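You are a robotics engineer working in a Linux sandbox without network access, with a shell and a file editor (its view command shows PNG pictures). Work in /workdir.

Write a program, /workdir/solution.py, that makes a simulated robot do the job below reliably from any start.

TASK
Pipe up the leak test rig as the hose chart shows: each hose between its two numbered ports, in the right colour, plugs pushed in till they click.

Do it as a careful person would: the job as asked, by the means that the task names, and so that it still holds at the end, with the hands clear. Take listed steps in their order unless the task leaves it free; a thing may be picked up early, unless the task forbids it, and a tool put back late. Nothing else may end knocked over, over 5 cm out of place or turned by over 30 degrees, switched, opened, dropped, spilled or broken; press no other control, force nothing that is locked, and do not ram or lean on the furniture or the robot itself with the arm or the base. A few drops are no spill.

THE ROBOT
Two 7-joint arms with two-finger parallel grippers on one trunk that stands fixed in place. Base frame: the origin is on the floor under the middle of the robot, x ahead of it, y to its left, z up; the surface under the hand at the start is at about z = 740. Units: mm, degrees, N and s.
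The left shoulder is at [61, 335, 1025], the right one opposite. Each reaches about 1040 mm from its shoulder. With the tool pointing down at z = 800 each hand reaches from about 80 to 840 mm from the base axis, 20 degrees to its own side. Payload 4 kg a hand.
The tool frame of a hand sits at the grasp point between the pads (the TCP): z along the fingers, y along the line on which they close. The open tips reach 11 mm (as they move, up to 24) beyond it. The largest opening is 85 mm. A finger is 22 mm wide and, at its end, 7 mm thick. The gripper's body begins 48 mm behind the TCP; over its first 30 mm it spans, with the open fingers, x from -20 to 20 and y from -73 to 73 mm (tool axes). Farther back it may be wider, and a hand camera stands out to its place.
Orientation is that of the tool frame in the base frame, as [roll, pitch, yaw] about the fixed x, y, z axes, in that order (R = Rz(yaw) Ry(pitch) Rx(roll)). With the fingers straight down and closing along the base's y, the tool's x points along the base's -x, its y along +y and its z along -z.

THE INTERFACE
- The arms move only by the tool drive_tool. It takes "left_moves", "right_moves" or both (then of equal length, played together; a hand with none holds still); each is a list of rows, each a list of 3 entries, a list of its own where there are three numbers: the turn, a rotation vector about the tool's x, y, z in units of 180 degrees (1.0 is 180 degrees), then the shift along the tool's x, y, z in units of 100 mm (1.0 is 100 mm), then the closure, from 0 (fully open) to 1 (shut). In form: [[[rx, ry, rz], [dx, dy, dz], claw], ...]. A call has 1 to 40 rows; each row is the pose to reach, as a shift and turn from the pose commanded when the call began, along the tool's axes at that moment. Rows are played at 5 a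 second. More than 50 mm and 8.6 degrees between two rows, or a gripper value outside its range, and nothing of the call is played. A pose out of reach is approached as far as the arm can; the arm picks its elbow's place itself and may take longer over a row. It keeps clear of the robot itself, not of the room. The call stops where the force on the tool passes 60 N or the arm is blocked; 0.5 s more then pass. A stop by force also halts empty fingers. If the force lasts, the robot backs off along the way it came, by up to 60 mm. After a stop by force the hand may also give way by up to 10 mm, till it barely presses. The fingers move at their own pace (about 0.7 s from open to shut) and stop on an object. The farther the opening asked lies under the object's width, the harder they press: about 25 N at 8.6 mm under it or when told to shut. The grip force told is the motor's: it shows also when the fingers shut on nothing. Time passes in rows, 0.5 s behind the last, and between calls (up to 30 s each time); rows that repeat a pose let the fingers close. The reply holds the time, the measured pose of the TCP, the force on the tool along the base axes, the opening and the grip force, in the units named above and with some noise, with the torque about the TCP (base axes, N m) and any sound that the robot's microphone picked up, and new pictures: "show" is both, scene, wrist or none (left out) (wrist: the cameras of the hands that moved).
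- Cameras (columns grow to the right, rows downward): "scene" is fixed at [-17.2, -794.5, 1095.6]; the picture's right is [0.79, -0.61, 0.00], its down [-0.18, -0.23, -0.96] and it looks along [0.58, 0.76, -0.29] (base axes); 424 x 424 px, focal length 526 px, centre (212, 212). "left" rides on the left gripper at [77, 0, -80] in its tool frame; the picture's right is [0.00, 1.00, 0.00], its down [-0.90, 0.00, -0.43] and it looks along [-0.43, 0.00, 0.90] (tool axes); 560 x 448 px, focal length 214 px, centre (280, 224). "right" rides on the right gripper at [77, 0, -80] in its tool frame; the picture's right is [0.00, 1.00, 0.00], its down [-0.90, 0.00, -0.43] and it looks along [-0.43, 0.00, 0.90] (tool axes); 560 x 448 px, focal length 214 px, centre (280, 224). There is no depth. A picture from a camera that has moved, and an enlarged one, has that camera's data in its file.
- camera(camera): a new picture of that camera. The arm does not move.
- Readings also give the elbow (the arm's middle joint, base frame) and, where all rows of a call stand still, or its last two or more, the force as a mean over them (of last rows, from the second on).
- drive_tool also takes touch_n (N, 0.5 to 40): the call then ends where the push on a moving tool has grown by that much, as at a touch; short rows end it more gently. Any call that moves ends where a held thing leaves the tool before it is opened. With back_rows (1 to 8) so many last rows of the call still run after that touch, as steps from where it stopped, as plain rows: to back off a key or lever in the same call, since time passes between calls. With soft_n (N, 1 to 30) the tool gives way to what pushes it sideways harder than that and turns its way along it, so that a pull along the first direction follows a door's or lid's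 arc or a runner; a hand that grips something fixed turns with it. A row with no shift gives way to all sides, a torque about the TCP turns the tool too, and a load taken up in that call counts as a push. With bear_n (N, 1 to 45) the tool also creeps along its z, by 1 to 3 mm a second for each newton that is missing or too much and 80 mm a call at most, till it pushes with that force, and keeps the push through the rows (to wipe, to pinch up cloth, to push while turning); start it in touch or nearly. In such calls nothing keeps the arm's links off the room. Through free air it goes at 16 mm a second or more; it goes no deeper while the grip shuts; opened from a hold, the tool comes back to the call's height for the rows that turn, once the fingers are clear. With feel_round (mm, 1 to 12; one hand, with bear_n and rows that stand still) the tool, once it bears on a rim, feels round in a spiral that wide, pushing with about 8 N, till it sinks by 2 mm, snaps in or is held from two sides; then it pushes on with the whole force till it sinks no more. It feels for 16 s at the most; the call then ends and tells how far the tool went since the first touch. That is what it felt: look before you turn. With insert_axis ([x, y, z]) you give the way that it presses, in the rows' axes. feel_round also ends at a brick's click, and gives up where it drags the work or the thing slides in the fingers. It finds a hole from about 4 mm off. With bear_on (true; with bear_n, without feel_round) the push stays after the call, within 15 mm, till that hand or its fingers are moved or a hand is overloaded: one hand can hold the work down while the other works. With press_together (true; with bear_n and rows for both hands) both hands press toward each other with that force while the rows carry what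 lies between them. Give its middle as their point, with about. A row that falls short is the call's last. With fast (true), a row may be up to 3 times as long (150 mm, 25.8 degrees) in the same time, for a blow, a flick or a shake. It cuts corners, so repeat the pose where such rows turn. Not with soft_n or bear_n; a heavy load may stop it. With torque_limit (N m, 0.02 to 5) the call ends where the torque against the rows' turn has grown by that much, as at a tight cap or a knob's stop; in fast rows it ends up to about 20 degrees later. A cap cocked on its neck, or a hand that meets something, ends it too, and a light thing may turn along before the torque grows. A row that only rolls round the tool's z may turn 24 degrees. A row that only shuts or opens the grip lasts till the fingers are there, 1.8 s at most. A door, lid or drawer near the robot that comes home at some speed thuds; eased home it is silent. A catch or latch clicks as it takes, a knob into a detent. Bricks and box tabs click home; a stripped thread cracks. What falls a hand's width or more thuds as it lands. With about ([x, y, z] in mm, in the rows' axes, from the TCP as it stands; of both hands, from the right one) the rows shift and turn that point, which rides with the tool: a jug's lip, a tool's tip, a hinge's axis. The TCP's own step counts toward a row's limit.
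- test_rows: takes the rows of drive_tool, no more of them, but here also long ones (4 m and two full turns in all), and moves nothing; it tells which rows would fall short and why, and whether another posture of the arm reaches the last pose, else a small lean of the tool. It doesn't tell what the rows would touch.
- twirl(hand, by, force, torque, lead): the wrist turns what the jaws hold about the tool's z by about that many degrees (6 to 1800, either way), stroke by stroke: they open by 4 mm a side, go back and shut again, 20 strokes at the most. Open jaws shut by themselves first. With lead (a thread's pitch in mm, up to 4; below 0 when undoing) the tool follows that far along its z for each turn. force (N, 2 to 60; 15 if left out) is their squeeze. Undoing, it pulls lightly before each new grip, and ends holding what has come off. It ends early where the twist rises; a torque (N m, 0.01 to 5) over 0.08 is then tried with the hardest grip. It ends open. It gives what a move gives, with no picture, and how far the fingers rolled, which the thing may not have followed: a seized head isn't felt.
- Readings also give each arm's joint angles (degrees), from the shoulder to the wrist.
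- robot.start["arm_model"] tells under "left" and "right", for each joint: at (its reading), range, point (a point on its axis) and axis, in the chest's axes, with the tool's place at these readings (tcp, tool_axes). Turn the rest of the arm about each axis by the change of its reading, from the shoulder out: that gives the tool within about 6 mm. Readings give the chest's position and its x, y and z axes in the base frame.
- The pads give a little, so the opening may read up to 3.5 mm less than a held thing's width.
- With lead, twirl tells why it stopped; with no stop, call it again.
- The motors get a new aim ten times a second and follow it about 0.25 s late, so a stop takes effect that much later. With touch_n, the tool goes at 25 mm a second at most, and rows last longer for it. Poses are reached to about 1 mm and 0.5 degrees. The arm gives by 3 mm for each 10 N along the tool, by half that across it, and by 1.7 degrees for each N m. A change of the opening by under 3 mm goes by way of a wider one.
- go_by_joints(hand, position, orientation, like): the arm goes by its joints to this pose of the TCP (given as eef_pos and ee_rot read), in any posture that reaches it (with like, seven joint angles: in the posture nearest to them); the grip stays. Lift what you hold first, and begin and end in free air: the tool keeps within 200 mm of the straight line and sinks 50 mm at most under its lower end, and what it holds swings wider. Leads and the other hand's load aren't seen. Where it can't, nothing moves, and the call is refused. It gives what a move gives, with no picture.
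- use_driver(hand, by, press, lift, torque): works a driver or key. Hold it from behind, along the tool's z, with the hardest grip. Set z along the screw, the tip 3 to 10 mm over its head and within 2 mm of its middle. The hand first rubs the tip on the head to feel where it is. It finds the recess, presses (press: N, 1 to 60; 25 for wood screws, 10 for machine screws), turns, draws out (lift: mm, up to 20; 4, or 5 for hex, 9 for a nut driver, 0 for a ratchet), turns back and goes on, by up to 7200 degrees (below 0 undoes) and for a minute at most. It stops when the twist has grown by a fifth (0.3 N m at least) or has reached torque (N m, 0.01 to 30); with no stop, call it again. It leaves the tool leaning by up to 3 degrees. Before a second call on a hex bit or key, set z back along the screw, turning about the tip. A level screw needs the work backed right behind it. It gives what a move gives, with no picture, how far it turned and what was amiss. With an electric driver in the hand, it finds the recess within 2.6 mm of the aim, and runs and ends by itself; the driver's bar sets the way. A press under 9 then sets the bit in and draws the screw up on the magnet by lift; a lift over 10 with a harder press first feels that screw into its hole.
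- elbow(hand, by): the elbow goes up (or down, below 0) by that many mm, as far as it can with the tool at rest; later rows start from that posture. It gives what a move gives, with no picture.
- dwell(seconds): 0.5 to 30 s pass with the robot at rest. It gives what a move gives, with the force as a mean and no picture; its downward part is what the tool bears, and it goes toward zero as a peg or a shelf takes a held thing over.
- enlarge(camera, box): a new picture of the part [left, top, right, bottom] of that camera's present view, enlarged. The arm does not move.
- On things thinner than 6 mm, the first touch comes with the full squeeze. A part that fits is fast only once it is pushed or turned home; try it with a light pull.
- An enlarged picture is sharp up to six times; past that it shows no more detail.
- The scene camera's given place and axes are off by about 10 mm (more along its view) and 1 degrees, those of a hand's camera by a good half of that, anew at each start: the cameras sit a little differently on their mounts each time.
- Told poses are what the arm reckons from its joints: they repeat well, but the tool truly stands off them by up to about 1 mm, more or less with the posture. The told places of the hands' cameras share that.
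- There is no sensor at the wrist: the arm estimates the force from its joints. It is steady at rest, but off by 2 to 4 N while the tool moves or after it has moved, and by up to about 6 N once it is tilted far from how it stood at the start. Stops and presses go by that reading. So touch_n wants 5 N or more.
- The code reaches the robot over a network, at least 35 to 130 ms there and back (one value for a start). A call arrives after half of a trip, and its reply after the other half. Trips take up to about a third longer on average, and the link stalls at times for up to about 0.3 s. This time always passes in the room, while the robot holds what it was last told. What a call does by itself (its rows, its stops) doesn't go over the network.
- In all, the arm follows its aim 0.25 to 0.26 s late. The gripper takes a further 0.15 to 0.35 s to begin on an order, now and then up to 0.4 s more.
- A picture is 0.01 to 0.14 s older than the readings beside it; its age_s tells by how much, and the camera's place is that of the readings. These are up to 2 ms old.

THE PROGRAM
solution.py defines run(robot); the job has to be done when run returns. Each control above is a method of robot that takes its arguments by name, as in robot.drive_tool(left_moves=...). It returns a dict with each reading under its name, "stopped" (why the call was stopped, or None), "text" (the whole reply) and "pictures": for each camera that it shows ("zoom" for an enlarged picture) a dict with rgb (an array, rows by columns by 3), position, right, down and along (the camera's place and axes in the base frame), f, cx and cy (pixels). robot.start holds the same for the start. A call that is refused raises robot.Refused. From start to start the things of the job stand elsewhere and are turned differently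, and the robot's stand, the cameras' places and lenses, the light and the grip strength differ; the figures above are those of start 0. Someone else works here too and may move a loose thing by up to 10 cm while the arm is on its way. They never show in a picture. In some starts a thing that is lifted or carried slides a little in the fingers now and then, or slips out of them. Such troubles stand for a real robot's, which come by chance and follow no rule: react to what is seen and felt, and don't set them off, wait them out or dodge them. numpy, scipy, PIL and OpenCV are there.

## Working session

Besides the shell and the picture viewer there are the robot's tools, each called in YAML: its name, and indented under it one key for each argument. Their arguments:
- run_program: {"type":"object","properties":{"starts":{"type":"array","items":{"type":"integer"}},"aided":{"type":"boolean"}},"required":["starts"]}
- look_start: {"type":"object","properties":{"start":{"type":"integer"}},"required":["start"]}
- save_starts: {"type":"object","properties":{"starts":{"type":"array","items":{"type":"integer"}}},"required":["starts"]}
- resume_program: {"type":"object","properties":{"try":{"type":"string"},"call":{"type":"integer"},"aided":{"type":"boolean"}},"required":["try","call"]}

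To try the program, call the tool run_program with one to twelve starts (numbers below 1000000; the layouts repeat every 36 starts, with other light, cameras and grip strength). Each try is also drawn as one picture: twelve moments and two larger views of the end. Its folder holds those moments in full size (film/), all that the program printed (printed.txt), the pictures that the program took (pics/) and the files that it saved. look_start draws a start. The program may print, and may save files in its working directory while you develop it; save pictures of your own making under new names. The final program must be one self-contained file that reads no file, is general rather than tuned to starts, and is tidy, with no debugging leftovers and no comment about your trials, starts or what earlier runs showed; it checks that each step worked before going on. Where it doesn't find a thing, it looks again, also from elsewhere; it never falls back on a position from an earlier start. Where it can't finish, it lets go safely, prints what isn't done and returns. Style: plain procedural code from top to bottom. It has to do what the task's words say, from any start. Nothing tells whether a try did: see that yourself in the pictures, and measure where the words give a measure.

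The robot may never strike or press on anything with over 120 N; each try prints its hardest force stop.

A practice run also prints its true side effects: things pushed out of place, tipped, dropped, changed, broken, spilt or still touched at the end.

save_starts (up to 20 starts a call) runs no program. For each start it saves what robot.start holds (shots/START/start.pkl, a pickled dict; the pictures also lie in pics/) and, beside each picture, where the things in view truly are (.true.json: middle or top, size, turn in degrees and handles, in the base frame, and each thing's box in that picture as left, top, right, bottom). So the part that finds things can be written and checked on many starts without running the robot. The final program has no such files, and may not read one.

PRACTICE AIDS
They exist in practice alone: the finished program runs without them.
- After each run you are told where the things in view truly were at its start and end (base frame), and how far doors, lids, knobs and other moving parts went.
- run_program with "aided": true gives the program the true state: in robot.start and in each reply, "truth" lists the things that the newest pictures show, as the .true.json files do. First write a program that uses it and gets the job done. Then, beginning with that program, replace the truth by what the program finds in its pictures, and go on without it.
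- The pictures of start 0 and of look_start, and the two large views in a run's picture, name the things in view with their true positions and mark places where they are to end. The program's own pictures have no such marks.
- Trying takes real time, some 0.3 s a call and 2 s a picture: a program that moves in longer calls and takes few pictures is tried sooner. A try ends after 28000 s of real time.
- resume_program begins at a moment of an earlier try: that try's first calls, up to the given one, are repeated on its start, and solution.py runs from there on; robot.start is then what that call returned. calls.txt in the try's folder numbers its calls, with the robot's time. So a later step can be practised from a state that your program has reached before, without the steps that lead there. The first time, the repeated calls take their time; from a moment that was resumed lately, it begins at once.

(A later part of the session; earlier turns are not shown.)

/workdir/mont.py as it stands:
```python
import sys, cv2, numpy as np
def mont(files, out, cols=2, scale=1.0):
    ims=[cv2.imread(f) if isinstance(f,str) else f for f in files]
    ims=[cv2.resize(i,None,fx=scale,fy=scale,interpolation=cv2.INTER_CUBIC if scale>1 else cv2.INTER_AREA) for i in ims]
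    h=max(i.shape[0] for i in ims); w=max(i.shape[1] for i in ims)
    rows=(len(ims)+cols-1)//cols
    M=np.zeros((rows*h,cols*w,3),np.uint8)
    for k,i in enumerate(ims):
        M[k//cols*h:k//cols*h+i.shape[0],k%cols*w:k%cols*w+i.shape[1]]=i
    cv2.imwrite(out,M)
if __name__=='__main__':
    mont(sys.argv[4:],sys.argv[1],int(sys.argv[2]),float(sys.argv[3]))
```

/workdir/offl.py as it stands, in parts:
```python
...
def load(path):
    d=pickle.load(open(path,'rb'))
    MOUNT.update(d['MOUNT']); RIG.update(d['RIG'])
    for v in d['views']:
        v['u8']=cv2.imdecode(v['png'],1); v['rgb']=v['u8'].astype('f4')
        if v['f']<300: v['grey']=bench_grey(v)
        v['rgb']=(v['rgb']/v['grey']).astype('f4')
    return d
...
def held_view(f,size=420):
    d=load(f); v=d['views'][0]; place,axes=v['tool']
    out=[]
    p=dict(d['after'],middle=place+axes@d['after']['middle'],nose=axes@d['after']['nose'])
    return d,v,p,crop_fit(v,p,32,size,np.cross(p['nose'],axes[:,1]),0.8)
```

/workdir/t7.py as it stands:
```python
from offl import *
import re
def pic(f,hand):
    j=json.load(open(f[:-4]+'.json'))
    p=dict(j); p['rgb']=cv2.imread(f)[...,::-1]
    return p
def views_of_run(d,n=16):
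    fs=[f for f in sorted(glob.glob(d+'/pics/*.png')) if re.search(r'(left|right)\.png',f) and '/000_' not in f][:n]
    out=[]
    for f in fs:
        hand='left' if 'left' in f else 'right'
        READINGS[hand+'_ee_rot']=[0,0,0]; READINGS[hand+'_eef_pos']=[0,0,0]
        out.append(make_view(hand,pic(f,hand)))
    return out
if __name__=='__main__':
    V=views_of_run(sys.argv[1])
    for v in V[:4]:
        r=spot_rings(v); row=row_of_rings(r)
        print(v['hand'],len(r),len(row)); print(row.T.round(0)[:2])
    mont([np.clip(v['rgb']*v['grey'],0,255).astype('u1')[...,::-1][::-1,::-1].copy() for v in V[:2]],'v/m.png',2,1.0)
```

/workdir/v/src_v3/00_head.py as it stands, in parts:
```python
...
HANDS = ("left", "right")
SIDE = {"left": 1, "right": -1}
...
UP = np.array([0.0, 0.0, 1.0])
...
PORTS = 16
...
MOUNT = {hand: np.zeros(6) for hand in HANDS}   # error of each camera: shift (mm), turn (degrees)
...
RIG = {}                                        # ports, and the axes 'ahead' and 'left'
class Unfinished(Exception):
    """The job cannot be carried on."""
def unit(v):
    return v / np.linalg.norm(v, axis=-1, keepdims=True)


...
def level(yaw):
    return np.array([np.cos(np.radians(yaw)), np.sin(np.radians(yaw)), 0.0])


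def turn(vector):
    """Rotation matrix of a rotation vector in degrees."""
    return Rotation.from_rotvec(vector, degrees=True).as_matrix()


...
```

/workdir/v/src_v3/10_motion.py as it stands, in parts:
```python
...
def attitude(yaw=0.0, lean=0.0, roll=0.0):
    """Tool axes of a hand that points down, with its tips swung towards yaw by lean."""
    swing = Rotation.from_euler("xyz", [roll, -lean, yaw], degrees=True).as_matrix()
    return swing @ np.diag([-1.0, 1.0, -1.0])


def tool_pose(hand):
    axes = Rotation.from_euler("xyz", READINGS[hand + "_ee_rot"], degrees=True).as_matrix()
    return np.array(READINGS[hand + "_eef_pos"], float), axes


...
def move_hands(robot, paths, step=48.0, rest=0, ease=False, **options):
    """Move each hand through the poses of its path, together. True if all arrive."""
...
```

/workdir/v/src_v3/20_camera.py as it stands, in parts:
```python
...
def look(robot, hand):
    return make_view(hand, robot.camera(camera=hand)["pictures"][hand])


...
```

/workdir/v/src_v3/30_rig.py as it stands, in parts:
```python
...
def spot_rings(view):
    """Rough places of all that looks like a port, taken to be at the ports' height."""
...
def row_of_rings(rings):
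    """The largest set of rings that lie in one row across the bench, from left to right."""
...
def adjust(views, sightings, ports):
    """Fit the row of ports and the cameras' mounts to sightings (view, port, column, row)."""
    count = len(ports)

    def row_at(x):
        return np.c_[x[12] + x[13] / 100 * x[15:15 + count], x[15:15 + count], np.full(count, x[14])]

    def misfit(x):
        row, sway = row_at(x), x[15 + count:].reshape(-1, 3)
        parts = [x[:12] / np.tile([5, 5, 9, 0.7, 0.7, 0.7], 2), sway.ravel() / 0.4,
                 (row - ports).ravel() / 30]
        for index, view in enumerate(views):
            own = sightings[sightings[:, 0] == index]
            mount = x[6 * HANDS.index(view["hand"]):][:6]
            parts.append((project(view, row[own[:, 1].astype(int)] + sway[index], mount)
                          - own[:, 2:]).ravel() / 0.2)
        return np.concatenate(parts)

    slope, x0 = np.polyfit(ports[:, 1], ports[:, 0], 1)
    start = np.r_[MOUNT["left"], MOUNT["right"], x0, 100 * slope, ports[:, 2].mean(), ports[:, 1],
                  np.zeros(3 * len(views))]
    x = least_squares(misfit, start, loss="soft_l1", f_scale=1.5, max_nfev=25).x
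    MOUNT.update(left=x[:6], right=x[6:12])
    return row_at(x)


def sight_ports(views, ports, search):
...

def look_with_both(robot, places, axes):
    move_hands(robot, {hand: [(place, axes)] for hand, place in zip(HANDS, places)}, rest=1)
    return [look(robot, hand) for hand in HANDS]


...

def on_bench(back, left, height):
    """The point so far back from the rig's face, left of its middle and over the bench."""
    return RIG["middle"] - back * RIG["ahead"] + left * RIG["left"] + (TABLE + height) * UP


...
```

```bash
cd /workdir; grep -h "short" runs/021_start1/say.txt runs/021_start5/say.txt runs/021_start15/say.txt runs/021_start17/say.txt | cut -c1-420; echo; grep -A6 "^\[214\]" runs/021_start10/say.txt | head -3 >/dev/null; awk -F'[][]' '$2>214 && $2<266' runs/021_start10/say.txt | cut -c1-150; awk -F'[][]' '$2>834 && $2<898' runs/021_start16/say.txt | cut -c1-150;  awk -F'[][]' '$2>394 && $2<430' runs/021_start16/say.txt | cut -c1-150; grep -c noreach runs/021_start*/say.txt | tr '\n' ' '
```

```text
[75]    noreach left yaw 67 left hand would fall short: row 16 (row 16: joint 4 at its end (1 is at the shoulder); short by 18.0 mm and 0.0 degrees; another posture of the arm re
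[112]    noreach left yaw -90 left hand would fall short: row 5, 6, 7, 8, 10, 11, 12, 13, 14, 15, 16, 17, 18, 19, 20 (row 5: the arm would meet the robot's body; short by 27.0 mm a
[112]    noreach left yaw 90 left hand would fall short: row 7 (row 7: joint 4 at its end (1 is at the shoulder); short by 12.0 mm and 0.0 degrees; another posture of the arm reac
[112]    noreach left yaw -90 left hand would fall short: row 9, 10, 11, 12, 13, 14, 16, 17 (row 9: joint 6, 7 at its end (1 is at the shoulder); short by 4.0 mm and 0.0 degrees; a
[112]    noreach left yaw 90 left hand would fall short: row 16, 17 (row 16: joint 4 at its end (1 is at the shoulder); short by 30.0 mm and 0.0 degrees; another posture of the ar
[112]    noreach left yaw -90 left hand would fall short: row 5, 6, 7, 8, 10, 11, 12, 13, 14, 15, 16, 17, 18, 19, 20 (row 5: the arm would meet the robot's body; short by 27.0 mm a
[112]    noreach left yaw 90 left hand would fall short: row 7 (row 7: joint 4 at its end (1 is at the shoulder); short by 12.0 mm and 0.0 degrees; another posture of the arm reac
[112]    noreach left yaw -90 left hand would fall short: row 9, 10, 11, 12, 13, 14 (row 9: joint 6, 7 at its end (1 is at the shoulder); short by 4.0 mm and 0.0 degrees; another p
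[357]   short {'right': ([415.0, -16.0, 35.0], [29.8, -0.7, 29.1], 0.2, [-0.4, 0.0, 0.3])} ["right hand out of reach, approached as far as the arm can: row 21 (row 21: the arm would meet the robot's body; short by 15.0 mm and 0.0 degrees)"]
[357]   CARRY FAILED 4.8 ["right hand out of reach, approached as far as the arm can: row 21 (row 21: the arm would meet the robot's body; short by 15.0 mm and 0.0 degrees)"]
[457]    noreach left yaw 3 left hand would fall short: row 4, 5, 16, 17, 18 (row 4: joint 4 at its end (1 is at the shoulder); short by 23.0 mm and 0.0 degrees; another posture 
[457]    noreach left yaw 3 left hand would fall short: row 3, 4, 5, 6, 7, 8, 15, 16, 17, 18 (row 3: joint 4 at its end (1 is at the shoulder); short by 70.0 mm and 8.0 degrees; 
[457]    noreach left yaw 22 left hand would fall short: row 16, 17, 18 (row 16: the arm would meet the other arm; short by 10.0 mm and 0.0 degrees; another posture of the arm rea
[457]    noreach left yaw -17 left hand would fall short: row 16, 17, 18 (row 16: the arm would meet the other arm; short by 10.0 mm and 0.0 degrees; another posture of the arm rea
[457]    noreach left yaw -2 left hand would fall short: row 16, 17, 18 (row 16: the arm would meet the other arm; short by 6.0 mm and 0.0 degrees; another posture of the arm reac
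[457]    noreach left yaw 7 left hand would fall short: row 15, 16, 17 (row 15: the arm would meet the other arm; short by 6.0 mm and 0.0 degrees; another posture of the arm reac
[457]    noreach left yaw 22 left hand would fall short: row 3, 4, 5, 6, 7, 8, 15, 16, 17, 18 (row 3: joint 4 at its end (1 is at the shoulder); short by 53.0 mm and 8.0 degrees; 
[457]    noreach left yaw -17 left hand would fall short: row 3, 4, 5, 6, 7, 15, 16, 17, 18 (row 3: joint 4 at its end (1 is at the shoulder); short by 74.0 mm and 9.0 degrees; ano
[457]    noreach left yaw -4 left hand would fall short: row 3, 4, 5, 6, 7, 15, 16, 17, 18 (row 3: joint 4 at its end (1 is at the shoulder); short by 82.0 mm and 9.0 degrees; ano
[457]    noreach left yaw 9 left hand would fall short: row 3, 4, 5, 6, 7, 8, 15, 16, 17, 18 (row 3: joint 4 at its end (1 is at the shoulder); short by 48.0 mm and 7.0 degrees; 
[131]    noreach left yaw -28 left hand would fall short: row 3, 4, 5, 6, 7 (row 3: joint 7 at its end (1 is at the shoulder); short by 22.0 mm and 3.0 degrees; another posture of 
[191]   short {'left': ([52.0, 242.0, 50.0], [-41.9, -26.6, -10.0], 48.5, [1.3, -0.5, -0.8])} ['left hand out of reach, approached as far as the arm can: row 4 (row 4: joint 7 at its end (1 is at the shoulder); short by 12.0 mm and 1.0 degrees)']
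[191]   CARRY FAILED 14.1 ['left hand out of reach, approached as far as the arm can: row 4 (row 4: joint 7 at its end (1 is at the shoulder); short by 12.0 mm and 1.0 degrees)']
[337]    noreach left yaw -71 left hand would fall short: row 8, 9, 10, 11, 12, 13, 15, 16 (row 8: joint 7 at its end (1 is at the shoulder); short by 25.0 mm and 0.0 degrees; anot
[337]    noreach left yaw -71 left hand would fall short: row 8, 9, 10, 11, 12, 13, 14, 15 (row 8: joint 7 at its end (1 is at the shoulder); short by 25.0 mm and 0.0 degrees; anot
[337]    noreach left yaw 109 left hand would fall short: row 16, 17 (row 16: joint 4 at its end (1 is at the shoulder); short by 22.0 mm and 0.0 degrees; another posture of the ar
[337]    noreach left yaw -61 left hand would fall short: row 10, 11, 12, 13, 15, 16 (row 10: joint 7 at its end (1 is at the shoulder); short by 63.0 mm and 28.0 degrees; another 
[337]    noreach left yaw -71 left hand would fall short: row 8, 9, 10, 11, 12, 13, 14, 15, 16, 17, 18, 19, 20, 21 (row 8: joint 7 at its end (1 is at the shoulder); short by 25.0 
[41]    noreach left yaw -64 left hand would fall short: row 9, 10, 11, 12 (row 9: joint 6, 7 at its end (1 is at the shoulder); short by 72.0 mm and 0.0 degrees; another posture 
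[41]    noreach left yaw -71 left hand would fall short: row 13, 14, 15, 16, 17, 19 (row 13: joint 4 at its end (1 is at the shoulder); short by 11.0 mm and 0.0 degrees; another p
[41]    noreach left yaw -64 left hand would fall short: row 9, 10, 11, 12, 13, 14, 16, 17 (row 9: joint 6, 7 at its end (1 is at the shoulder); short by 72.0 mm and 0.0 degrees; 
[69]   short {'left': ([300.0, 390.0, 225.0], [-13.3, 5.4, -5.8], 12.0, [0.0, 0.9, -0.4]), 'right': ([300.0, -80.0, 225.0], [3.9, -22.1, 0.7], 0.9, [-0.3, -1.0, -1.3])} ['left hand out of reach, approached as far as the arm can: row 11 (row 11: joint 5 at its end (1 is at the shoulder); short by 5.0 mm and 4.0 degrees)']
[70]   short {'left': ([300.0, 390.0, 225.0], [-10.8, 3.5, -5.1], 10.7, [-0.5, -0.1, -0.1])} ['left hand out of reach, approached as far as the arm can: row 1 (row 1: joint 5 at its end (1 is at the shoulder); short by 5.0 mm and 4.0 degrees)']
[429]    noreach right yaw -95 right hand would fall short: row 14, 15, 16, 17, 20 (row 14: joint 4 at its end (1 is at the shoulder); short by 25.0 mm and 0.0 degrees; another post
[429]    noreach right yaw 85 right hand would fall short: row 13, 14, 15, 16, 17, 18, 19 (row 13: joint 4 at its end (1 is at the shoulder); short by 11.0 mm and 0.0 degrees; anot
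[431]    noreach right yaw -95 right hand would fall short: row 16, 17 (row 16: the arm would meet the robot's body; short by 33.0 mm and 0.0 degrees; another posture of the arm rea
[452]   short {'right': ([415.0, -97.0, 39.0], [18.3, -1.8, 19.0], 0.3, [0.2, -1.6, -0.2])} ["right hand out of reach, approached as far as the arm can: row 22 (row 22: the arm would meet the robot's body; short by 13.0 mm and 0.0 degrees)"]
[452]   CARRY FAILED 5.1 ["right hand out of reach, approached as far as the arm can: row 22 (row 22: the arm would meet the robot's body; short by 13.0 mm and 0.0 degrees)"]
[472]    noreach left yaw 3 left hand would fall short: row 17, 18 (row 17: the arm would meet the other arm; short by 94.0 mm and 8.0 degrees; another posture of the arm reaches
[472]    noreach left yaw 3 left hand would fall short: row 3, 4, 5, 6, 7, 15, 16, 17, 18 (row 3: joint 4, 7 at its end (1 is at the shoulder); short by 69.0 mm and 7.0 degrees; 
[472]    noreach left yaw 23 left hand would fall short: row 17, 18 (row 17: the arm would meet the other arm; short by 101.0 mm and 9.0 degrees; another posture of the arm reache
[472]    noreach left yaw -17 left hand would fall short: row 17, 18 (row 17: the arm would meet the other arm; short by 103.0 mm and 9.0 degrees; another posture of the arm reache
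[472]    noreach left yaw -1 left hand would fall short: row 17, 18 (row 17: the arm would meet the other arm; short by 96.0 mm and 9.0 degrees; another posture of the arm reaches
[472]    noreach left yaw 7 left hand would fall short: row 17, 18 (row 17: the arm would meet the other arm; short by 96.0 mm and 9.0 degrees; another posture of the arm reaches
[472]    noreach left yaw 23 left hand would fall short: row 3, 4, 5, 6, 7, 15, 16, 17, 18 (row 3: joint 4 at its end (1 is at the shoulder); short by 46.0 mm and 6.0 degrees; ano
[472]    noreach left yaw 3 left hand would fall short: row 2, 3, 4, 5, 6, 7, 8, 9, 10, 15, 16, 17, 18 (row 2: joint 4, 7 at its end (1 is at the shoulder); short by 16.0 mm and 
[42]    noreach left yaw -91 left hand would fall short: row 4, 5, 6, 7, 8, 9, 10, 11, 12, 13, 14, 15, 16, 17, 18, 19, 20, 21 (row 4: joint 6, 7 at its end (1 is at the shoulder);
[42]    noreach left yaw 89 left hand would fall short: row 15, 16, 17, 18 (row 15: joint 4 at its end (1 is at the shoulder); short by 10.0 mm and 0.0 degrees; another posture o
[42]    noreach left yaw -91 left hand would fall short: row 7, 8, 9, 10, 11, 12 (row 7: joint 6, 7 at its end (1 is at the shoulder); short by 49.0 mm and 0.0 degrees; another po
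[342]    noreach left yaw -90 left hand would fall short: row 9, 10, 11, 12, 15, 16, 17 (row 9: joint 6, 7 at its end (1 is at the shoulder); short by 75.0 mm and 0.0 degrees; anot
[342]    noreach left yaw 90 left hand would fall short: row 15, 16, 17, 19, 20 (row 15: joint 4 at its end (1 is at the shoulder); short by 52.0 mm and 0.0 degrees; another postu
[342]    noreach left yaw -90 left hand would fall short: row 9, 10, 11, 12, 13 (row 9: joint 6, 7 at its end (1 is at the shoulder); short by 74.0 mm and 0.0 degrees; another post
[382]    noreach right yaw -94 right hand would fall short: row 15, 16, 17, 18 (row 15: joint 4 at its end (1 is at the shoulder); short by 21.0 mm and 0.0 degrees; another posture 
[382]    noreach right yaw 86 right hand would fall short: row 15, 16, 17, 18, 19, 20, 21 (row 15: joint 4 at its end (1 is at the shoulder); short by 21.0 mm and 0.0 degrees; anot
[382]    noreach right yaw 97 right hand would fall short: row 15, 16, 17, 18, 19, 20 (row 15: joint 4 at its end (1 is at the shoulder); short by 21.0 mm and 0.0 degrees; another 
[382]    noreach right yaw -83 right hand would fall short: row 14, 15, 16, 17 (row 14: joint 4 at its end (1 is at the shoulder); short by 21.0 mm and 0.0 degrees; another posture 
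[409]   short {'right': ([415.0, -86.0, 39.0], [17.6, -0.9, 19.7], 0.2, [-1.9, -0.9, 2.9])} ["right hand out of reach, approached as far as the arm can: row 22 (row 22: the arm would meet the robot's body; short by 13.0 mm and 0.0 degrees)"]
[409]   CARRY FAILED 5.1 ["right hand out of reach, approached as far as the arm can: row 22 (row 22: the arm would meet the robot's body; short by 13.0 mm and 0.0 degrees)"]
[506]    noreach left yaw 0 left hand would fall short: row 14, 15, 16 (row 14: the arm would meet the other arm; short by 7.0 mm and 0.0 degrees; another posture of the arm reac
[506]    noreach left yaw 20 left hand would fall short: row 14, 15, 16 (row 14: the arm would meet the other arm; short by 7.0 mm and 0.0 degrees; another posture of the arm reac
[506]    noreach left yaw -20 left hand would fall short: row 14, 15, 16 (row 14: the arm would meet the other arm; short by 7.0 mm and 0.0 degrees; another posture of the arm reac
[506]    noreach left yaw 0 left hand would fall short: row 2, 3, 4, 5, 13, 14, 15, 16 (row 2: joint 4 at its end (1 is at the shoulder); short by 5.0 mm and 1.0 degrees; another
[616]   short {'right': ([52.0, 64.0, 56.0], [-0.1, 0.7, 0.1], 0.3, [1.8, 1.5, 0.2])} ['stopped in row 3 (right hand): the held thing left the tool; the commanded pose is now the measured one']

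[222]    noreach left yaw -50 left hand would fall short: row 3, 4, 5, 6, 7 (row 3: joint 7 at its end (1 is at the shoulder); short by 5.0 mm and 2.0
[222]    noreach left yaw -50 left hand would fall short: row 3, 4, 5, 6, 7 (row 3: joint 7 at its end (1 is at the shoulder); short by 6.0 mm and 2.0
[229]   grip left [ 94. 208.  10.] iNone yaw -30 tilt 18 open 30 room 17.8 price 1.8 -> True 14.0
[233]   009_held shift [-0.5  0.8 -0.3] turn [19.8  0.4] sup 0.88 w 14.0
[237]   push x 16.6 F-2 
[238]   010_held shift [ 0.   0.3 -0. ] turn [-0.  1.] sup 0.88 w 14.0
[241]   push x 15.6 F-3 
[242]   011_held shift [ 0.1 -0.4  0.2] turn [-0.   0.3] sup 0.88 w 14.0
[245]   push x 16.7 F-3 
[246]   012_held shift [-0.2 -0.1 -0.3] turn [-0.   1.5] sup 0.88 w 14.0
[250]   push S 2.5 F-1 
[849]   grip right [ 156. -218.   15.] iNone yaw -21 tilt 9 open 26 room 4.1 price 1.7 -> True 16.4
[853]   035_held shift [-0.8  3.1 -0.9] turn [  7.6 -10.8] sup 0.84 w 16.1
[854]   036_held shift [-0.2 -0.1 -0.2] turn [-0.  -0.1] sup 0.84 w 16.1
[858]   push x 13.6 F-0 
[859]   037_held shift [-0.8 -0.4 -1.4] turn [-4.   3.1] sup 0.79 w 14.3
[863]   push x 13.6 F0 
[864]   038_held shift [ 0.1 -0.2  0.2] turn [-0.7  2.3] sup 0.76 w 14.3
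[867]   push x 13.9 F-3 
[868]   039_held shift [0.1 0.1 0.2] turn [0.3 1.9] sup 0.76 w 14.3
[872]   push x 13.9 F-2 
[873]   040_held shift [ 0.2 -0.2  0.4] turn [-0.8  2. ] sup 0.76 w 14.3
[876]   push x 13.4 F0 
[878]   041_held shift [-0.  -0.1  0.1] turn [-0.3  1.6] sup 0.76 w 13.9
[882]   push S -0.2 F-2 
[407]   grip left [77. 73. 10.] iNone yaw -4 tilt 15 open 26 room 10.5 price 0.0 -> True 13.9
[419]   015_held shift [-0.4 -0.5 -0.5] turn [-0.1  4.1] sup 0.85 w 13.9
[422]   push x 14.0 F-3 
[424]   016_held shift [-0.1  0.1 -0.1] turn [0.1 0.1] sup 0.83 w 13.9
[428]   push S 1.9 F-3 
runs/021_start1/say.txt:18 runs/021_start10/say.txt:3 runs/021_start11/say.txt:2 runs/021_start12/say.txt:13 runs/021_start13/say.txt:0 runs/021_start15/say.txt:14 runs/021_start16/say.txt:6 runs/021_start17/say.txt:14 runs/021_start3/say.txt:3 runs/021_start5/say.txt:6 runs/021_start6/say.txt:3 runs/021_start7/say.txt:16 
```

```bash
cd /workdir; cat > t8.py <<'EOF'
from offl import *
ims=[]
for f in sys.argv[2:]:
    r,s,n=f.split(':')
    d,v,p,im=held_view(f'runs/{int(r):03d}_start{s}/{int(n):03d}_held.pkl',400)
    cv2.putText(im,f,(3,390),0,0.5,(255,255,255),1); ims.append(im)
    print(f,d['after']['middle'],d['after']['nose'],d['MOUNT'][v['hand']])
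mont(ims,'v/m.png',int(sys.argv[1]),1.0)
EOF
python3 t8.py 3 21:10:9 21:10:12 21:16:15 21:16:36 21:16:38 21:16:41
```

```text
21:10:9 [-2.42 -0.12 21.27] [-0.97  0.    0.25] [ 1.98 -1.05  2.47 -0.67 -0.52  0.25]
21:10:12 [-2.3  -0.29 21.36] [-0.98  0.    0.2 ] [ 1.98 -1.05  2.47 -0.67 -0.52  0.25]
21:16:15 [-2.37 -0.49 21.46] [-0.98 -0.    0.19] [ 2.44  2.68 -0.22 -0.46  0.23  0.48]
21:16:36 [-1.7   2.89 26.8 ] [-0.89  0.13  0.44] [-3.52 -1.47  1.24  0.18 -0.05 -0.  ]
21:16:38 [-0.54  2.25 27.53] [-0.93  0.05  0.35] [-3.52 -1.47  1.24  0.18 -0.05 -0.  ]
21:16:41 [-1.    2.16 26.99] [-0.96  0.04  0.26] [-3.52 -1.47  1.24  0.18 -0.05 -0.  ]
```

View /workdir/v/m.png

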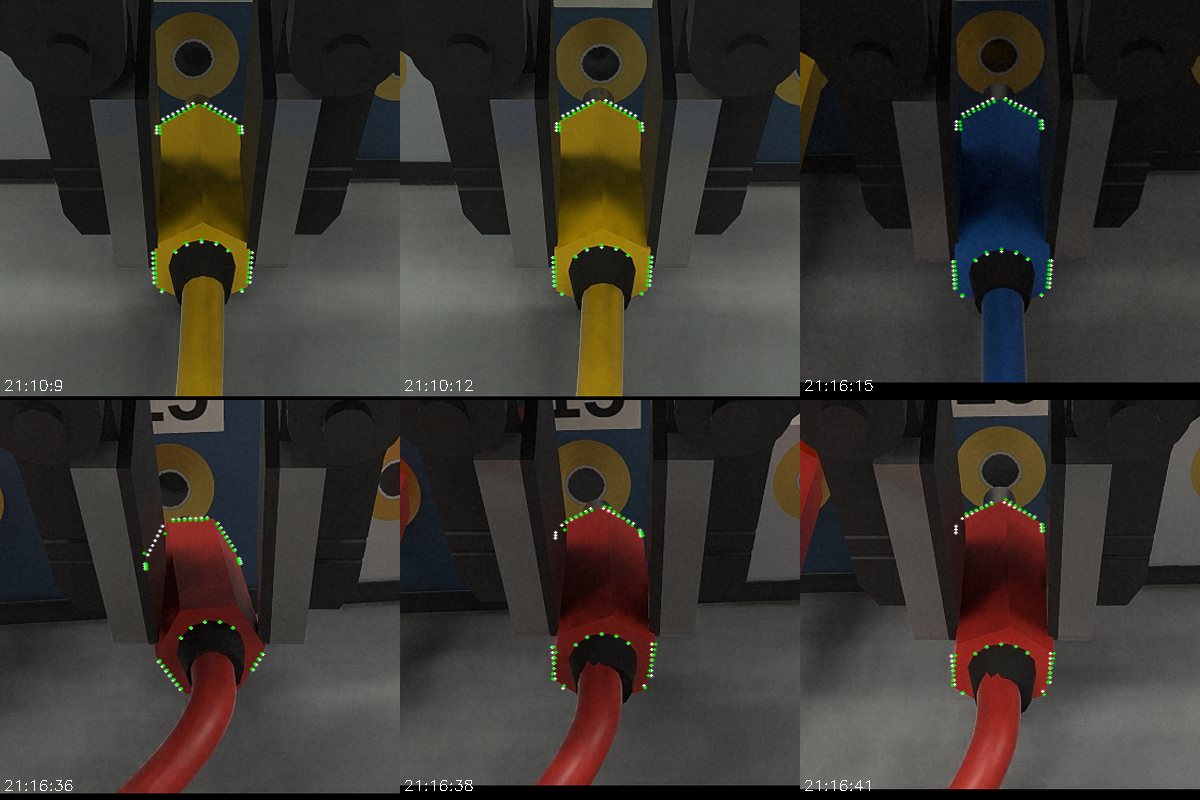

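```bash
cd /workdir; python3 tv.py 4 021:1:1:250:130 021:12:1,2,5:280:130 021:15:27,32,34,37:-200:130
```

```text
(no output)
```

View /workdir/v/m.png

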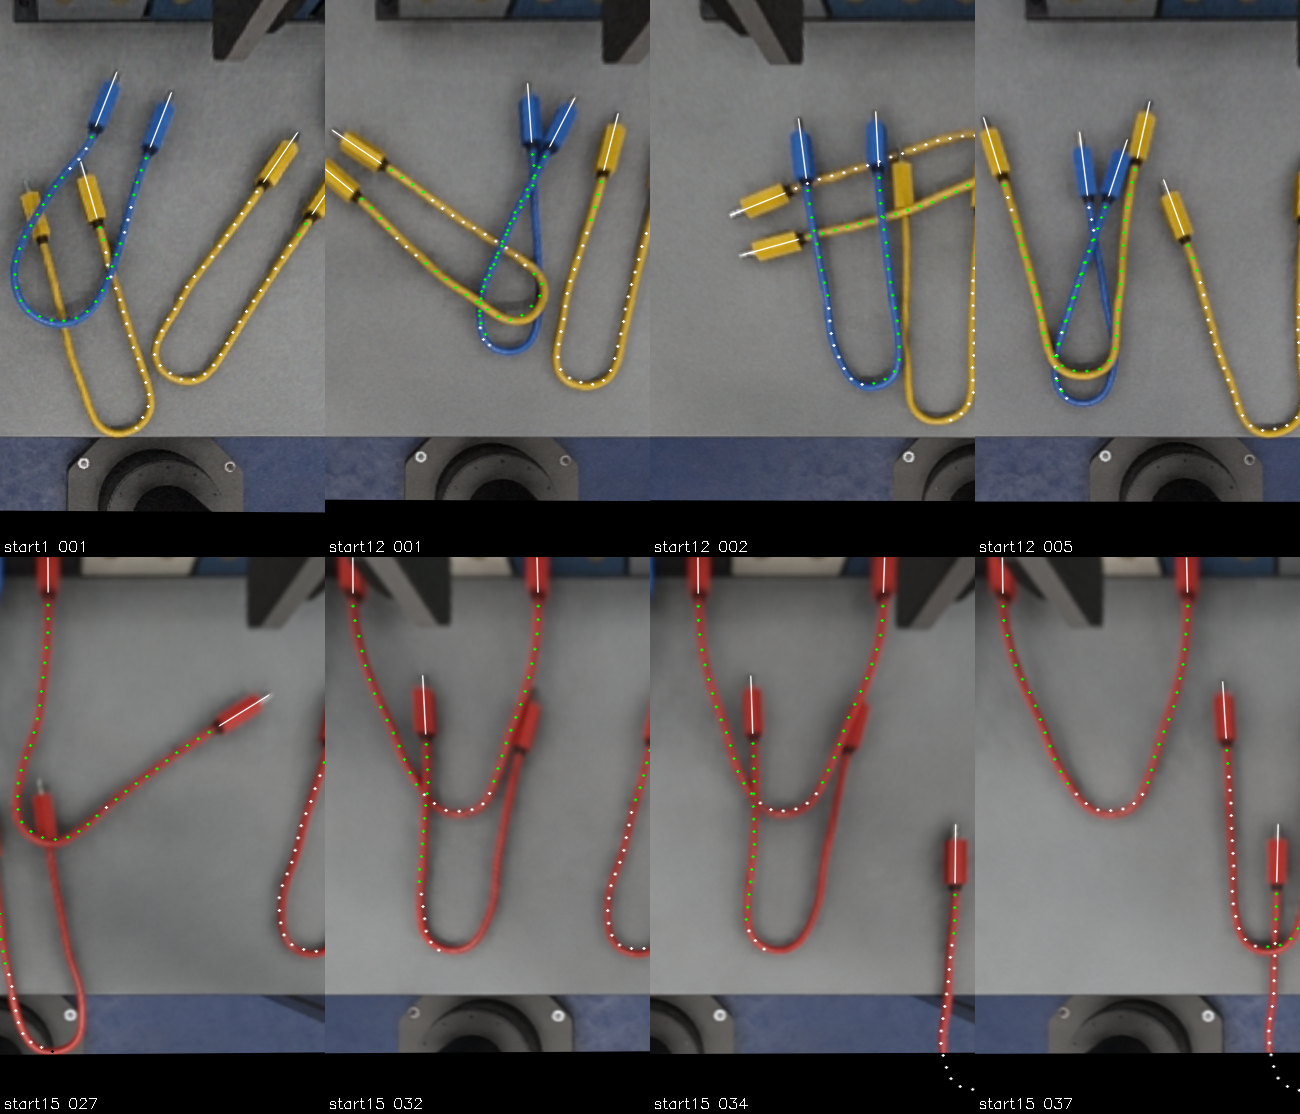

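```bash
cd /workdir; grep -c "NOT THERE" runs/01[12]_*/say.txt runs/021*/say.txt | grep -v ":0"; grep -h -o "heard: [a-z ]*" runs/021*/say.txt | sort | uniq -c; grep -h -o "stopped in row[^;]*" runs/021*/say.txt | sed 's/row [0-9]*//' | sort | uniq -c
python3 - <<'EOF'
import pickle,glob,numpy as np
np.set_printoptions(precision=1,suppress=True,linewidth=200)
for d in sorted(glob.glob('/workdir/runs/021_start*')):
    outs=[]
    for f in sorted(glob.glob(d+'/*_scene.pkl'))[:48]:
        sc=pickle.load(open(f,'rb'))['scene']; outs+=[p['out'] for p in sc['seated'].values()]
    if outs: print(d[-8:],len(outs),np.percentile(outs,[0,5,50,95,100]), 'margins', np.array([h['margin'] for h in sc['hoses']]).round())
EOF
grep -i -m12 "plug" runs/021_start1/printed.txt; ls runs/021_start1 | grep -v pkl
```

```text
runs/011_start14/say.txt:2
runs/011_start19/say.txt:1
runs/011_start21/say.txt:1
      3 heard: thud
      1 stopped in  (right hand): the held thing left the tool
1_start1 140 [-0.3  0.6  1.6  2.1  2.3] margins [19. 33. 19. 26. 26. 26. 23. 23.]
_start10 145 [-0.8  0.4  1.1  1.8  2. ] margins [22. 24. 22. 24. 24. 27. 25. 25.]
_start11 140 [-0.3  0.9  1.9  2.6  2.9] margins [20. 24. 20. 23. 23. 24. 21. 21.]
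_start12 152 [-0.4  0.9  1.7  2.4  2.6] margins [20. 20. 21. 15. 15. 21. 21. 21.]
_start15 243 [-1.7 -0.5  1.6  2.2  2.6] margins [22. 22. 22. 21. 21. 23. 22. 22.]
_start16 157 [-1.   0.1  1.2  2.2  2.5] margins [28. 28. 41. 22. 22. 24. 21. 21.]
_start17 168 [-1.3 -0.2  0.8  1.5  1.8] margins [26. 33. 26. 16. 16. 18. 24. 24.]
1_start3 471 [-0.9  0.5  1.3  1.9  2.2] margins [24. 24. 22. 22. 25. 24. 24.]
1_start5 141 [-0.6  0.8  1.3  2.   2.2] margins [48. 48. 48. 21. 21. 26. 23. 23.]
1_start6 140 [-0.3  0.1  1.4  1.9  2.1] margins [34. 37. 34. 23. 23. 29. 23. 23.]
1_start7 142 [-1.7 -0.6  1.8  2.4  2.6] margins [22. 28. 22. 26. 22. 22. 24. 24.]
All hoses are plugged in as the chart shows.
calls.txt
film
film.png
pics
printed.txt
say.txt
solution.py
```

```bash
cd /workdir; python3 - <<'EOF'
s=open('src/30_rig.py').read()
s=s.replace('''    MOUNT.update(left=x[:6], right=x[6:12])
''','''    MOUNT.update({view["hand"]: x[6 * HANDS.index(view["hand"]):][:6] for view in views})
''')
a=s.index('def look_with_both'); b=s.index('def on_bench')
s=s[:a]+'''def refine_row(views, ports, stages):
    """Adjust the ports to the views in stages (how many views, how far off a ring is looked for).
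    Gives those that two views or more bear out."""
    for count, search in stages:
        if len(ports) < 2:
            return ports
        sightings = sight_ports(views[:count], ports, search)
        ports = adjust(views[:count], sightings, ports)
    return ports[np.bincount(sightings[:, 1].astype(int), minlength=len(ports)) > 1]


def row_in(views, rows):
    """The whole row of ports. Each hand's row is first made true by its own views, the nearest to its first
    view first, since a camera that sits askew would else take one ring for the next."""
    first, second = (refine_row(views[k::2], row, ((2, 15), (3, 15), (99, 12), (99, 5))) for k, row in enumerate(rows))
    extra = [port for port in second if np.abs(first[:, 1] - port[1]).min(initial=99) > 20]
    return refine_row(views, np.array(sorted([*first, *extra], key=lambda port: -port[1])), ((99, 6), (99, 3)))


def look_with_both(robot, places, axes):
    move_hands(robot, {hand: [(place, axes)] for hand, place in zip(HANDS, places)}, rest=1)
    return [look(robot, hand) for hand in HANDS]


def look_round(robot, middle):
    """Views of the rig from many sides, by the left and the right hand in turn."""
    def places(offset):
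        return np.array([middle + offset + SIDE[hand] * 200 * level(90) for hand in HANDS])

    halfway = (places([-90, 0, 100]) + [tool_pose(hand)[0] for hand in HANDS]) / 2
    views = look_with_both(robot, halfway, attitude(0, 38))
    for *offset, yaw, lean, roll in ((-90, 0, 100, 0, 40, 0), (-90, -55, 95, 26, 34, 0), (-85, -45, 95, 0, 32, 18),
                                     (-60, 0, 115, 0, 12, 0), (-85, 45, 95, 0, 32, -18),
                                     (-90, 55, 95, -26, 34, 0), (-60, 0, 70, 0, 30, 0)):
        views += look_with_both(robot, places(offset), attitude(yaw, lean, roll))
    return views


def measure_rig(robot):
    """Find the ports, and learn how the hands' cameras sit by seeing them from many sides."""
    for x, y, z, lean in ((470, 0, 940, 38), (500, 70, 970, 32), (440, -70, 960, 38), (420, 30, 1000, 25)):
        MOUNT.update({hand: np.zeros(6) for hand in HANDS})
        views = look_with_both(robot, [np.array([x, y + SIDE[hand] * 160.0, z]) for hand in HANDS], attitude(0, lean))
        rows = [row_of_rings(spot_rings(view)) for view in views]
        if min(len(row) for row in rows) < 6:
            continue
        ports = row_in(views + look_round(robot, (rows[0][0] + rows[1][-1]) / 2), rows)
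        if len(ports) == PORTS and np.ptp(np.diff(ports[:, 1])) < 15:
            left = unit(ports[0] - ports[-1])
            RIG.update(ports=ports, left=left, ahead=np.cross(left, UP), middle=ports.mean(0) * [1, 1, 0])
            return
    raise Unfinished("the rig's %d ports were not found" % PORTS)


'''+s[b:]
open('src/30_rig.py','w').write(s)
EOF
cat > t9.py <<'EOF'
from t7 import *
for d in sys.argv[1:]:
    RIG.clear(); MOUNT.update({h:np.zeros(6) for h in HANDS})
    V=views_of_run(d); t=time.time()
    rows=[row_of_rings(spot_rings(v)) for v in V[:2]]
    p=row_in(V,rows)
    old=pickle.load(open(sorted(glob.glob(d+'/*_scene.pkl'))[0],'rb'))
    print(d[5:],[len(r) for r in rows],len(p),'x %.1f z %.1f span %.1f ptp %.1f'%(p[:,0].mean(),p[:,2].mean(),p[0,1]-p[-1,1],np.ptp(np.diff(p[:,1]))),'rough',((rows[0][0]+rows[1][-1])/2-p.mean(0)).round(),'vs old',np.abs(p-old['RIG']['ports']).max().round(1) if len(p)==16 else None,MOUNT['left'].round(1),MOUNT['right'].round(1),'%.0fs'%(time.time()-t),flush=True)
EOF
python3 t9.py runs/021_start13 runs/021_start{1,3,5,6,7} > v/a.txt & python3 t9.py runs/021_start{10,11,12,15,16,17} > v/b.txt; wait; cat v/a.txt v/b.txt
```

```text
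021_start13 [16, 14] 17 x 693.0 z 770.3 span 663.8 ptp 47.0 rough [-15.  -1.   1.] vs old None [  2.9   6.4 -19.3   0.2  -0.3   0.2] [ 1.6  7.5  8.6 -0.3 -0.5  0.3] 13s
021_start1 [14, 15] 16 x 642.6 z 770.1 span 664.0 ptp 5.1 rough [-2. -4.  1.] vs old 0.0 [  1.7  -1.6 -11.6  -0.   -0.4   0.1] [ 0.8  1.1  5.  -0.2  0.1  0.1] 17s
021_start3 [16, 15] 16 x 692.6 z 770.5 span 665.3 ptp 5.1 rough [-3.  0.  1.] vs old 0.0 [ 1.7 -2.1 -2.4  0.   0.  -0.1] [-4.6  4.  10.2 -0.  -0.  -0.2] 7s
021_start5 [16, 13] 16 x 691.9 z 770.7 span 665.4 ptp 5.2 rough [-7. -2.  0.] vs old 0.0 [-0.5  3.7  7.7 -0.3 -0.2  0. ] [ 0.1  3.1 11.4  0.5 -0.2  0.2] 8s
021_start6 [16, 16] 16 x 693.5 z 770.9 span 664.1 ptp 5.1 rough [-3. -9.  0.] vs old 0.0 [ 3.4  2.1 -5.3  0.4 -0.   0.3] [ 0.6  0.7  4.2 -0.2  1.   0. ] 19s
021_start7 [12, 16] 16 x 643.0 z 770.4 span 665.3 ptp 5.1 rough [-7.  2.  1.] vs old 0.1 [-1.1  1.5  6.2  0.1 -0.   0.5] [-2.7  5.9 -4.   0.4  0.4  0. ] 8s
021_start10 [16, 16] 16 x 743.1 z 770.5 span 665.3 ptp 5.1 rough [-14.  -2.   0.] vs old 0.0 [ 2.  -1.1  2.5 -0.7 -0.5  0.2] [ 1.4  4.9  1.1 -0.   0.1 -0.8] 11s
021_start11 [16, 16] 16 x 743.0 z 770.6 span 666.3 ptp 5.2 rough [3. 1. 0.] vs old 0.0 [-1.5 -1.7 -7.6  0.2 -0.2 -0.4] [-0.1  2.5  1.5  0.3 -0.2 -0.2] 18s
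021_start12 [12, 16] 16 x 642.6 z 771.0 span 666.0 ptp 5.1 rough [-6.  1. -0.] vs old 0.0 [ 6.1  1.5 -2.7 -0.2 -0.4 -0.3] [-4.6  3.   1.  -0.5 -0.1  0.2] 7s
021_start15 [13, 16] 16 x 643.2 z 771.3 span 666.5 ptp 5.1 rough [-6.  1. -0.] vs old 0.0 [-1.3 -0.4 -5.6 -0.3  0.2 -0.3] [ 2.2  3.8 -2.6 -0.3  0.1 -0.4] 8s
021_start16 [14, 16] 16 x 693.0 z 770.3 span 664.5 ptp 5.1 rough [-6. -6.  1.] vs old 0.1 [ 2.4  2.7 -0.3 -0.5  0.2  0.5] [-3.6 -1.5  1.3  0.2 -0.   0. ] 18s
021_start17 [13, 16] 16 x 643.6 z 770.8 span 664.5 ptp 5.1 rough [ 5. -1.  0.] vs old 0.0 [-1.1 -4.  -1.6  0.2 -0.1  0.3] [ 1.8  1.4 -2.5  0.1  0.3  0.5] 8s
```

```bash
cd /workdir; cat > t9b.py <<'EOF'
from t7 import *
V=views_of_run(sys.argv[1])
rows=[row_of_rings(spot_rings(v)) for v in V[:2]]
for k,p in enumerate(rows):
    vs=V[k::2]
    for count,search in ((2, 15), (3, 15), (99, 12), (99, 5)):
        s=sight_ports(vs[:count],p,search); p=adjust(vs[:count],s,p)
        print(k,p[:,0].mean().round(),p[:,1].round(),np.bincount(s[:,1].astype(int)),MOUNT[HANDS[k]].round(1))
EOF
python3 t9b.py runs/021_start13
```

```text
0 690.0 [ 380.  337.  291.  249.  208.  163.  118.   79.   40.  -39.  -46.  -89. -128. -171. -209. -251.] [2 2 2 2 2 2 2 2 2 2 1 1 1 1 1 1] [-1.6  4.9 -6.   0.7  0.3  1.2]
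0 694.0 [ 380.  339.  292.  250.  208.  161.  114.   72.   30.  -59.  -59. -106. -148. -196. -238. -285.] [3 3 3 3 3 3 3 3 3 2 2 1 1 1 1 1] [  1.4   0.4 -15.9   0.3  -0.2   0.1]
0 694.0 [ 382.  340.  293.  251.  209.  162.  115.   73.   31.  -58.  -58. -105. -147. -194. -236. -283.] [8 8 8 8 8 8 8 8 8 5 5 2 2 3 2 2] [  2.3   6.5 -19.2   0.2  -0.3   0.2]
0 694.0 [ 382.  340.  293.  251.  209.  162.  115.   73.   31.  -58.  -58. -105. -147. -194. -236. -283.] [8 8 8 8 8 8 8 8 8 5 5 2 2 3 2 2] [  2.3   6.7 -19.3   0.2  -0.3   0.2]
1 675.0 [ 293.  251.  209.  162.  115.   73.   30.  -17.  -59. -106. -148. -195. -237. -284.] [1 1 1 1 2 2 2 2 2 2 2 2 2 2] [-0.8  0.  -8.2 -0.1 -0.5  0.3]
1 692.0 [ 294.  252.  210.  163.  116.   74.   32.  -15.  -57. -104. -146. -193. -235. -283.] [2 2 2 2 3 3 3 3 3 3 3 3 3 3] [ 1.3  3.4  8.7 -0.3 -0.5  0.3]
1 692.0 [ 295.  253.  211.  164.  117.   75.   33.  -14.  -56. -103. -145. -192. -234. -281.] [3 3 3 3 5 8 8 8 8 8 8 8 8 8] [ 1.7  7.6  7.5 -0.3 -0.4  0.3]
1 692.0 [ 295.  253.  211.  164.  117.   75.   33.  -14.  -56. -103. -145. -192. -234. -281.] [3 3 3 3 5 8 8 8 8 8 8 8 8 8] [ 1.7  7.6  7.4 -0.3 -0.4  0.3]
```

```bash
cd /workdir; python3 - <<'EOF'
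s=open('src/30_rig.py').read()
a=s.index('    first, second = (refine_row'); b=s.index('def look_with_both')
s=s[:a]+'''    ports = np.concatenate([refine_row(views[k::2], row, ((2, 15), (3, 15), (99, 12), (99, 5)))
                            for k, row in enumerate(rows)])
    ports = ports[np.argsort(-ports[:, 1])]
    return refine_row(views, ports[np.diff(ports[:, 1], prepend=np.inf) < -20], ((99, 7), (99, 3)))


'''+s[b:]
open('src/30_rig.py','w').write(s)
EOF
python3 t9.py runs/021_start13 runs/008_start{2,4,8,14} > v/a.txt 2>&1 & python3 t9.py runs/012_start{8,14,19,32} > v/b.txt 2>&1; wait; cat v/a.txt v/b.txt | cut -c1-200
```

```text
021_start13 [16, 14] 16 x 693.0 z 770.3 span 663.8 ptp 5.1 rough [-15.  -8.   1.] vs old 17.6 [  2.9   6.3 -19.3   0.2  -0.3   0.2] [ 1.6  7.6  8.6 -0.3 -0.5  0.3] 14s
Traceback (most recent call last):
  File "/workdir/t9.py", line 7, in <module>
    old=pickle.load(open(sorted(glob.glob(d+'/*_scene.pkl'))[0],'rb'))
                         ~~~~~~~~~~~~~~~~~~~~~~~~~~~~~~~~~~~^^^
IndexError: list index out of range
012_start8 [16, 15] 16 x 742.5 z 770.8 span 667.4 ptp 5.2 rough [0. 1. 0.] vs old 0.1 [-0.6 -3.8 -4.   0.1 -0.3  0. ] [-1.3  4.8 18.3  0.1 -0.2  0.3] 13s
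012_start14 [12, 14] 16 x 592.7 z 770.9 span 667.3 ptp 5.3 rough [-3. -5.  0.] vs old 0.0 [ 2.9  1.4 -4.8 -0.6 -0.5  0.7] [-0.9 -4.1  5.9 -0.2 -0.5 -0.3] 12s
012_start19 [16, 16] 16 x 743.2 z 770.5 span 665.3 ptp 5.2 rough [-6.  2.  1.] vs old 0.2 [ 3.4  3.6  7.5  0.  -0.7  0. ] [ -3.3   2.2 -15.3   0.3   0.5   0.1] 4s
012_start32 [12, 14] 16 x 591.9 z 770.3 span 664.7 ptp 5.1 rough [0. 1. 1.] vs old 0.0 [-1.8  2.5  0.5  0.2  0.1 -0.2] [-4.4 -2.9 -4.1  0.2  0.2 -0.6] 4s
```

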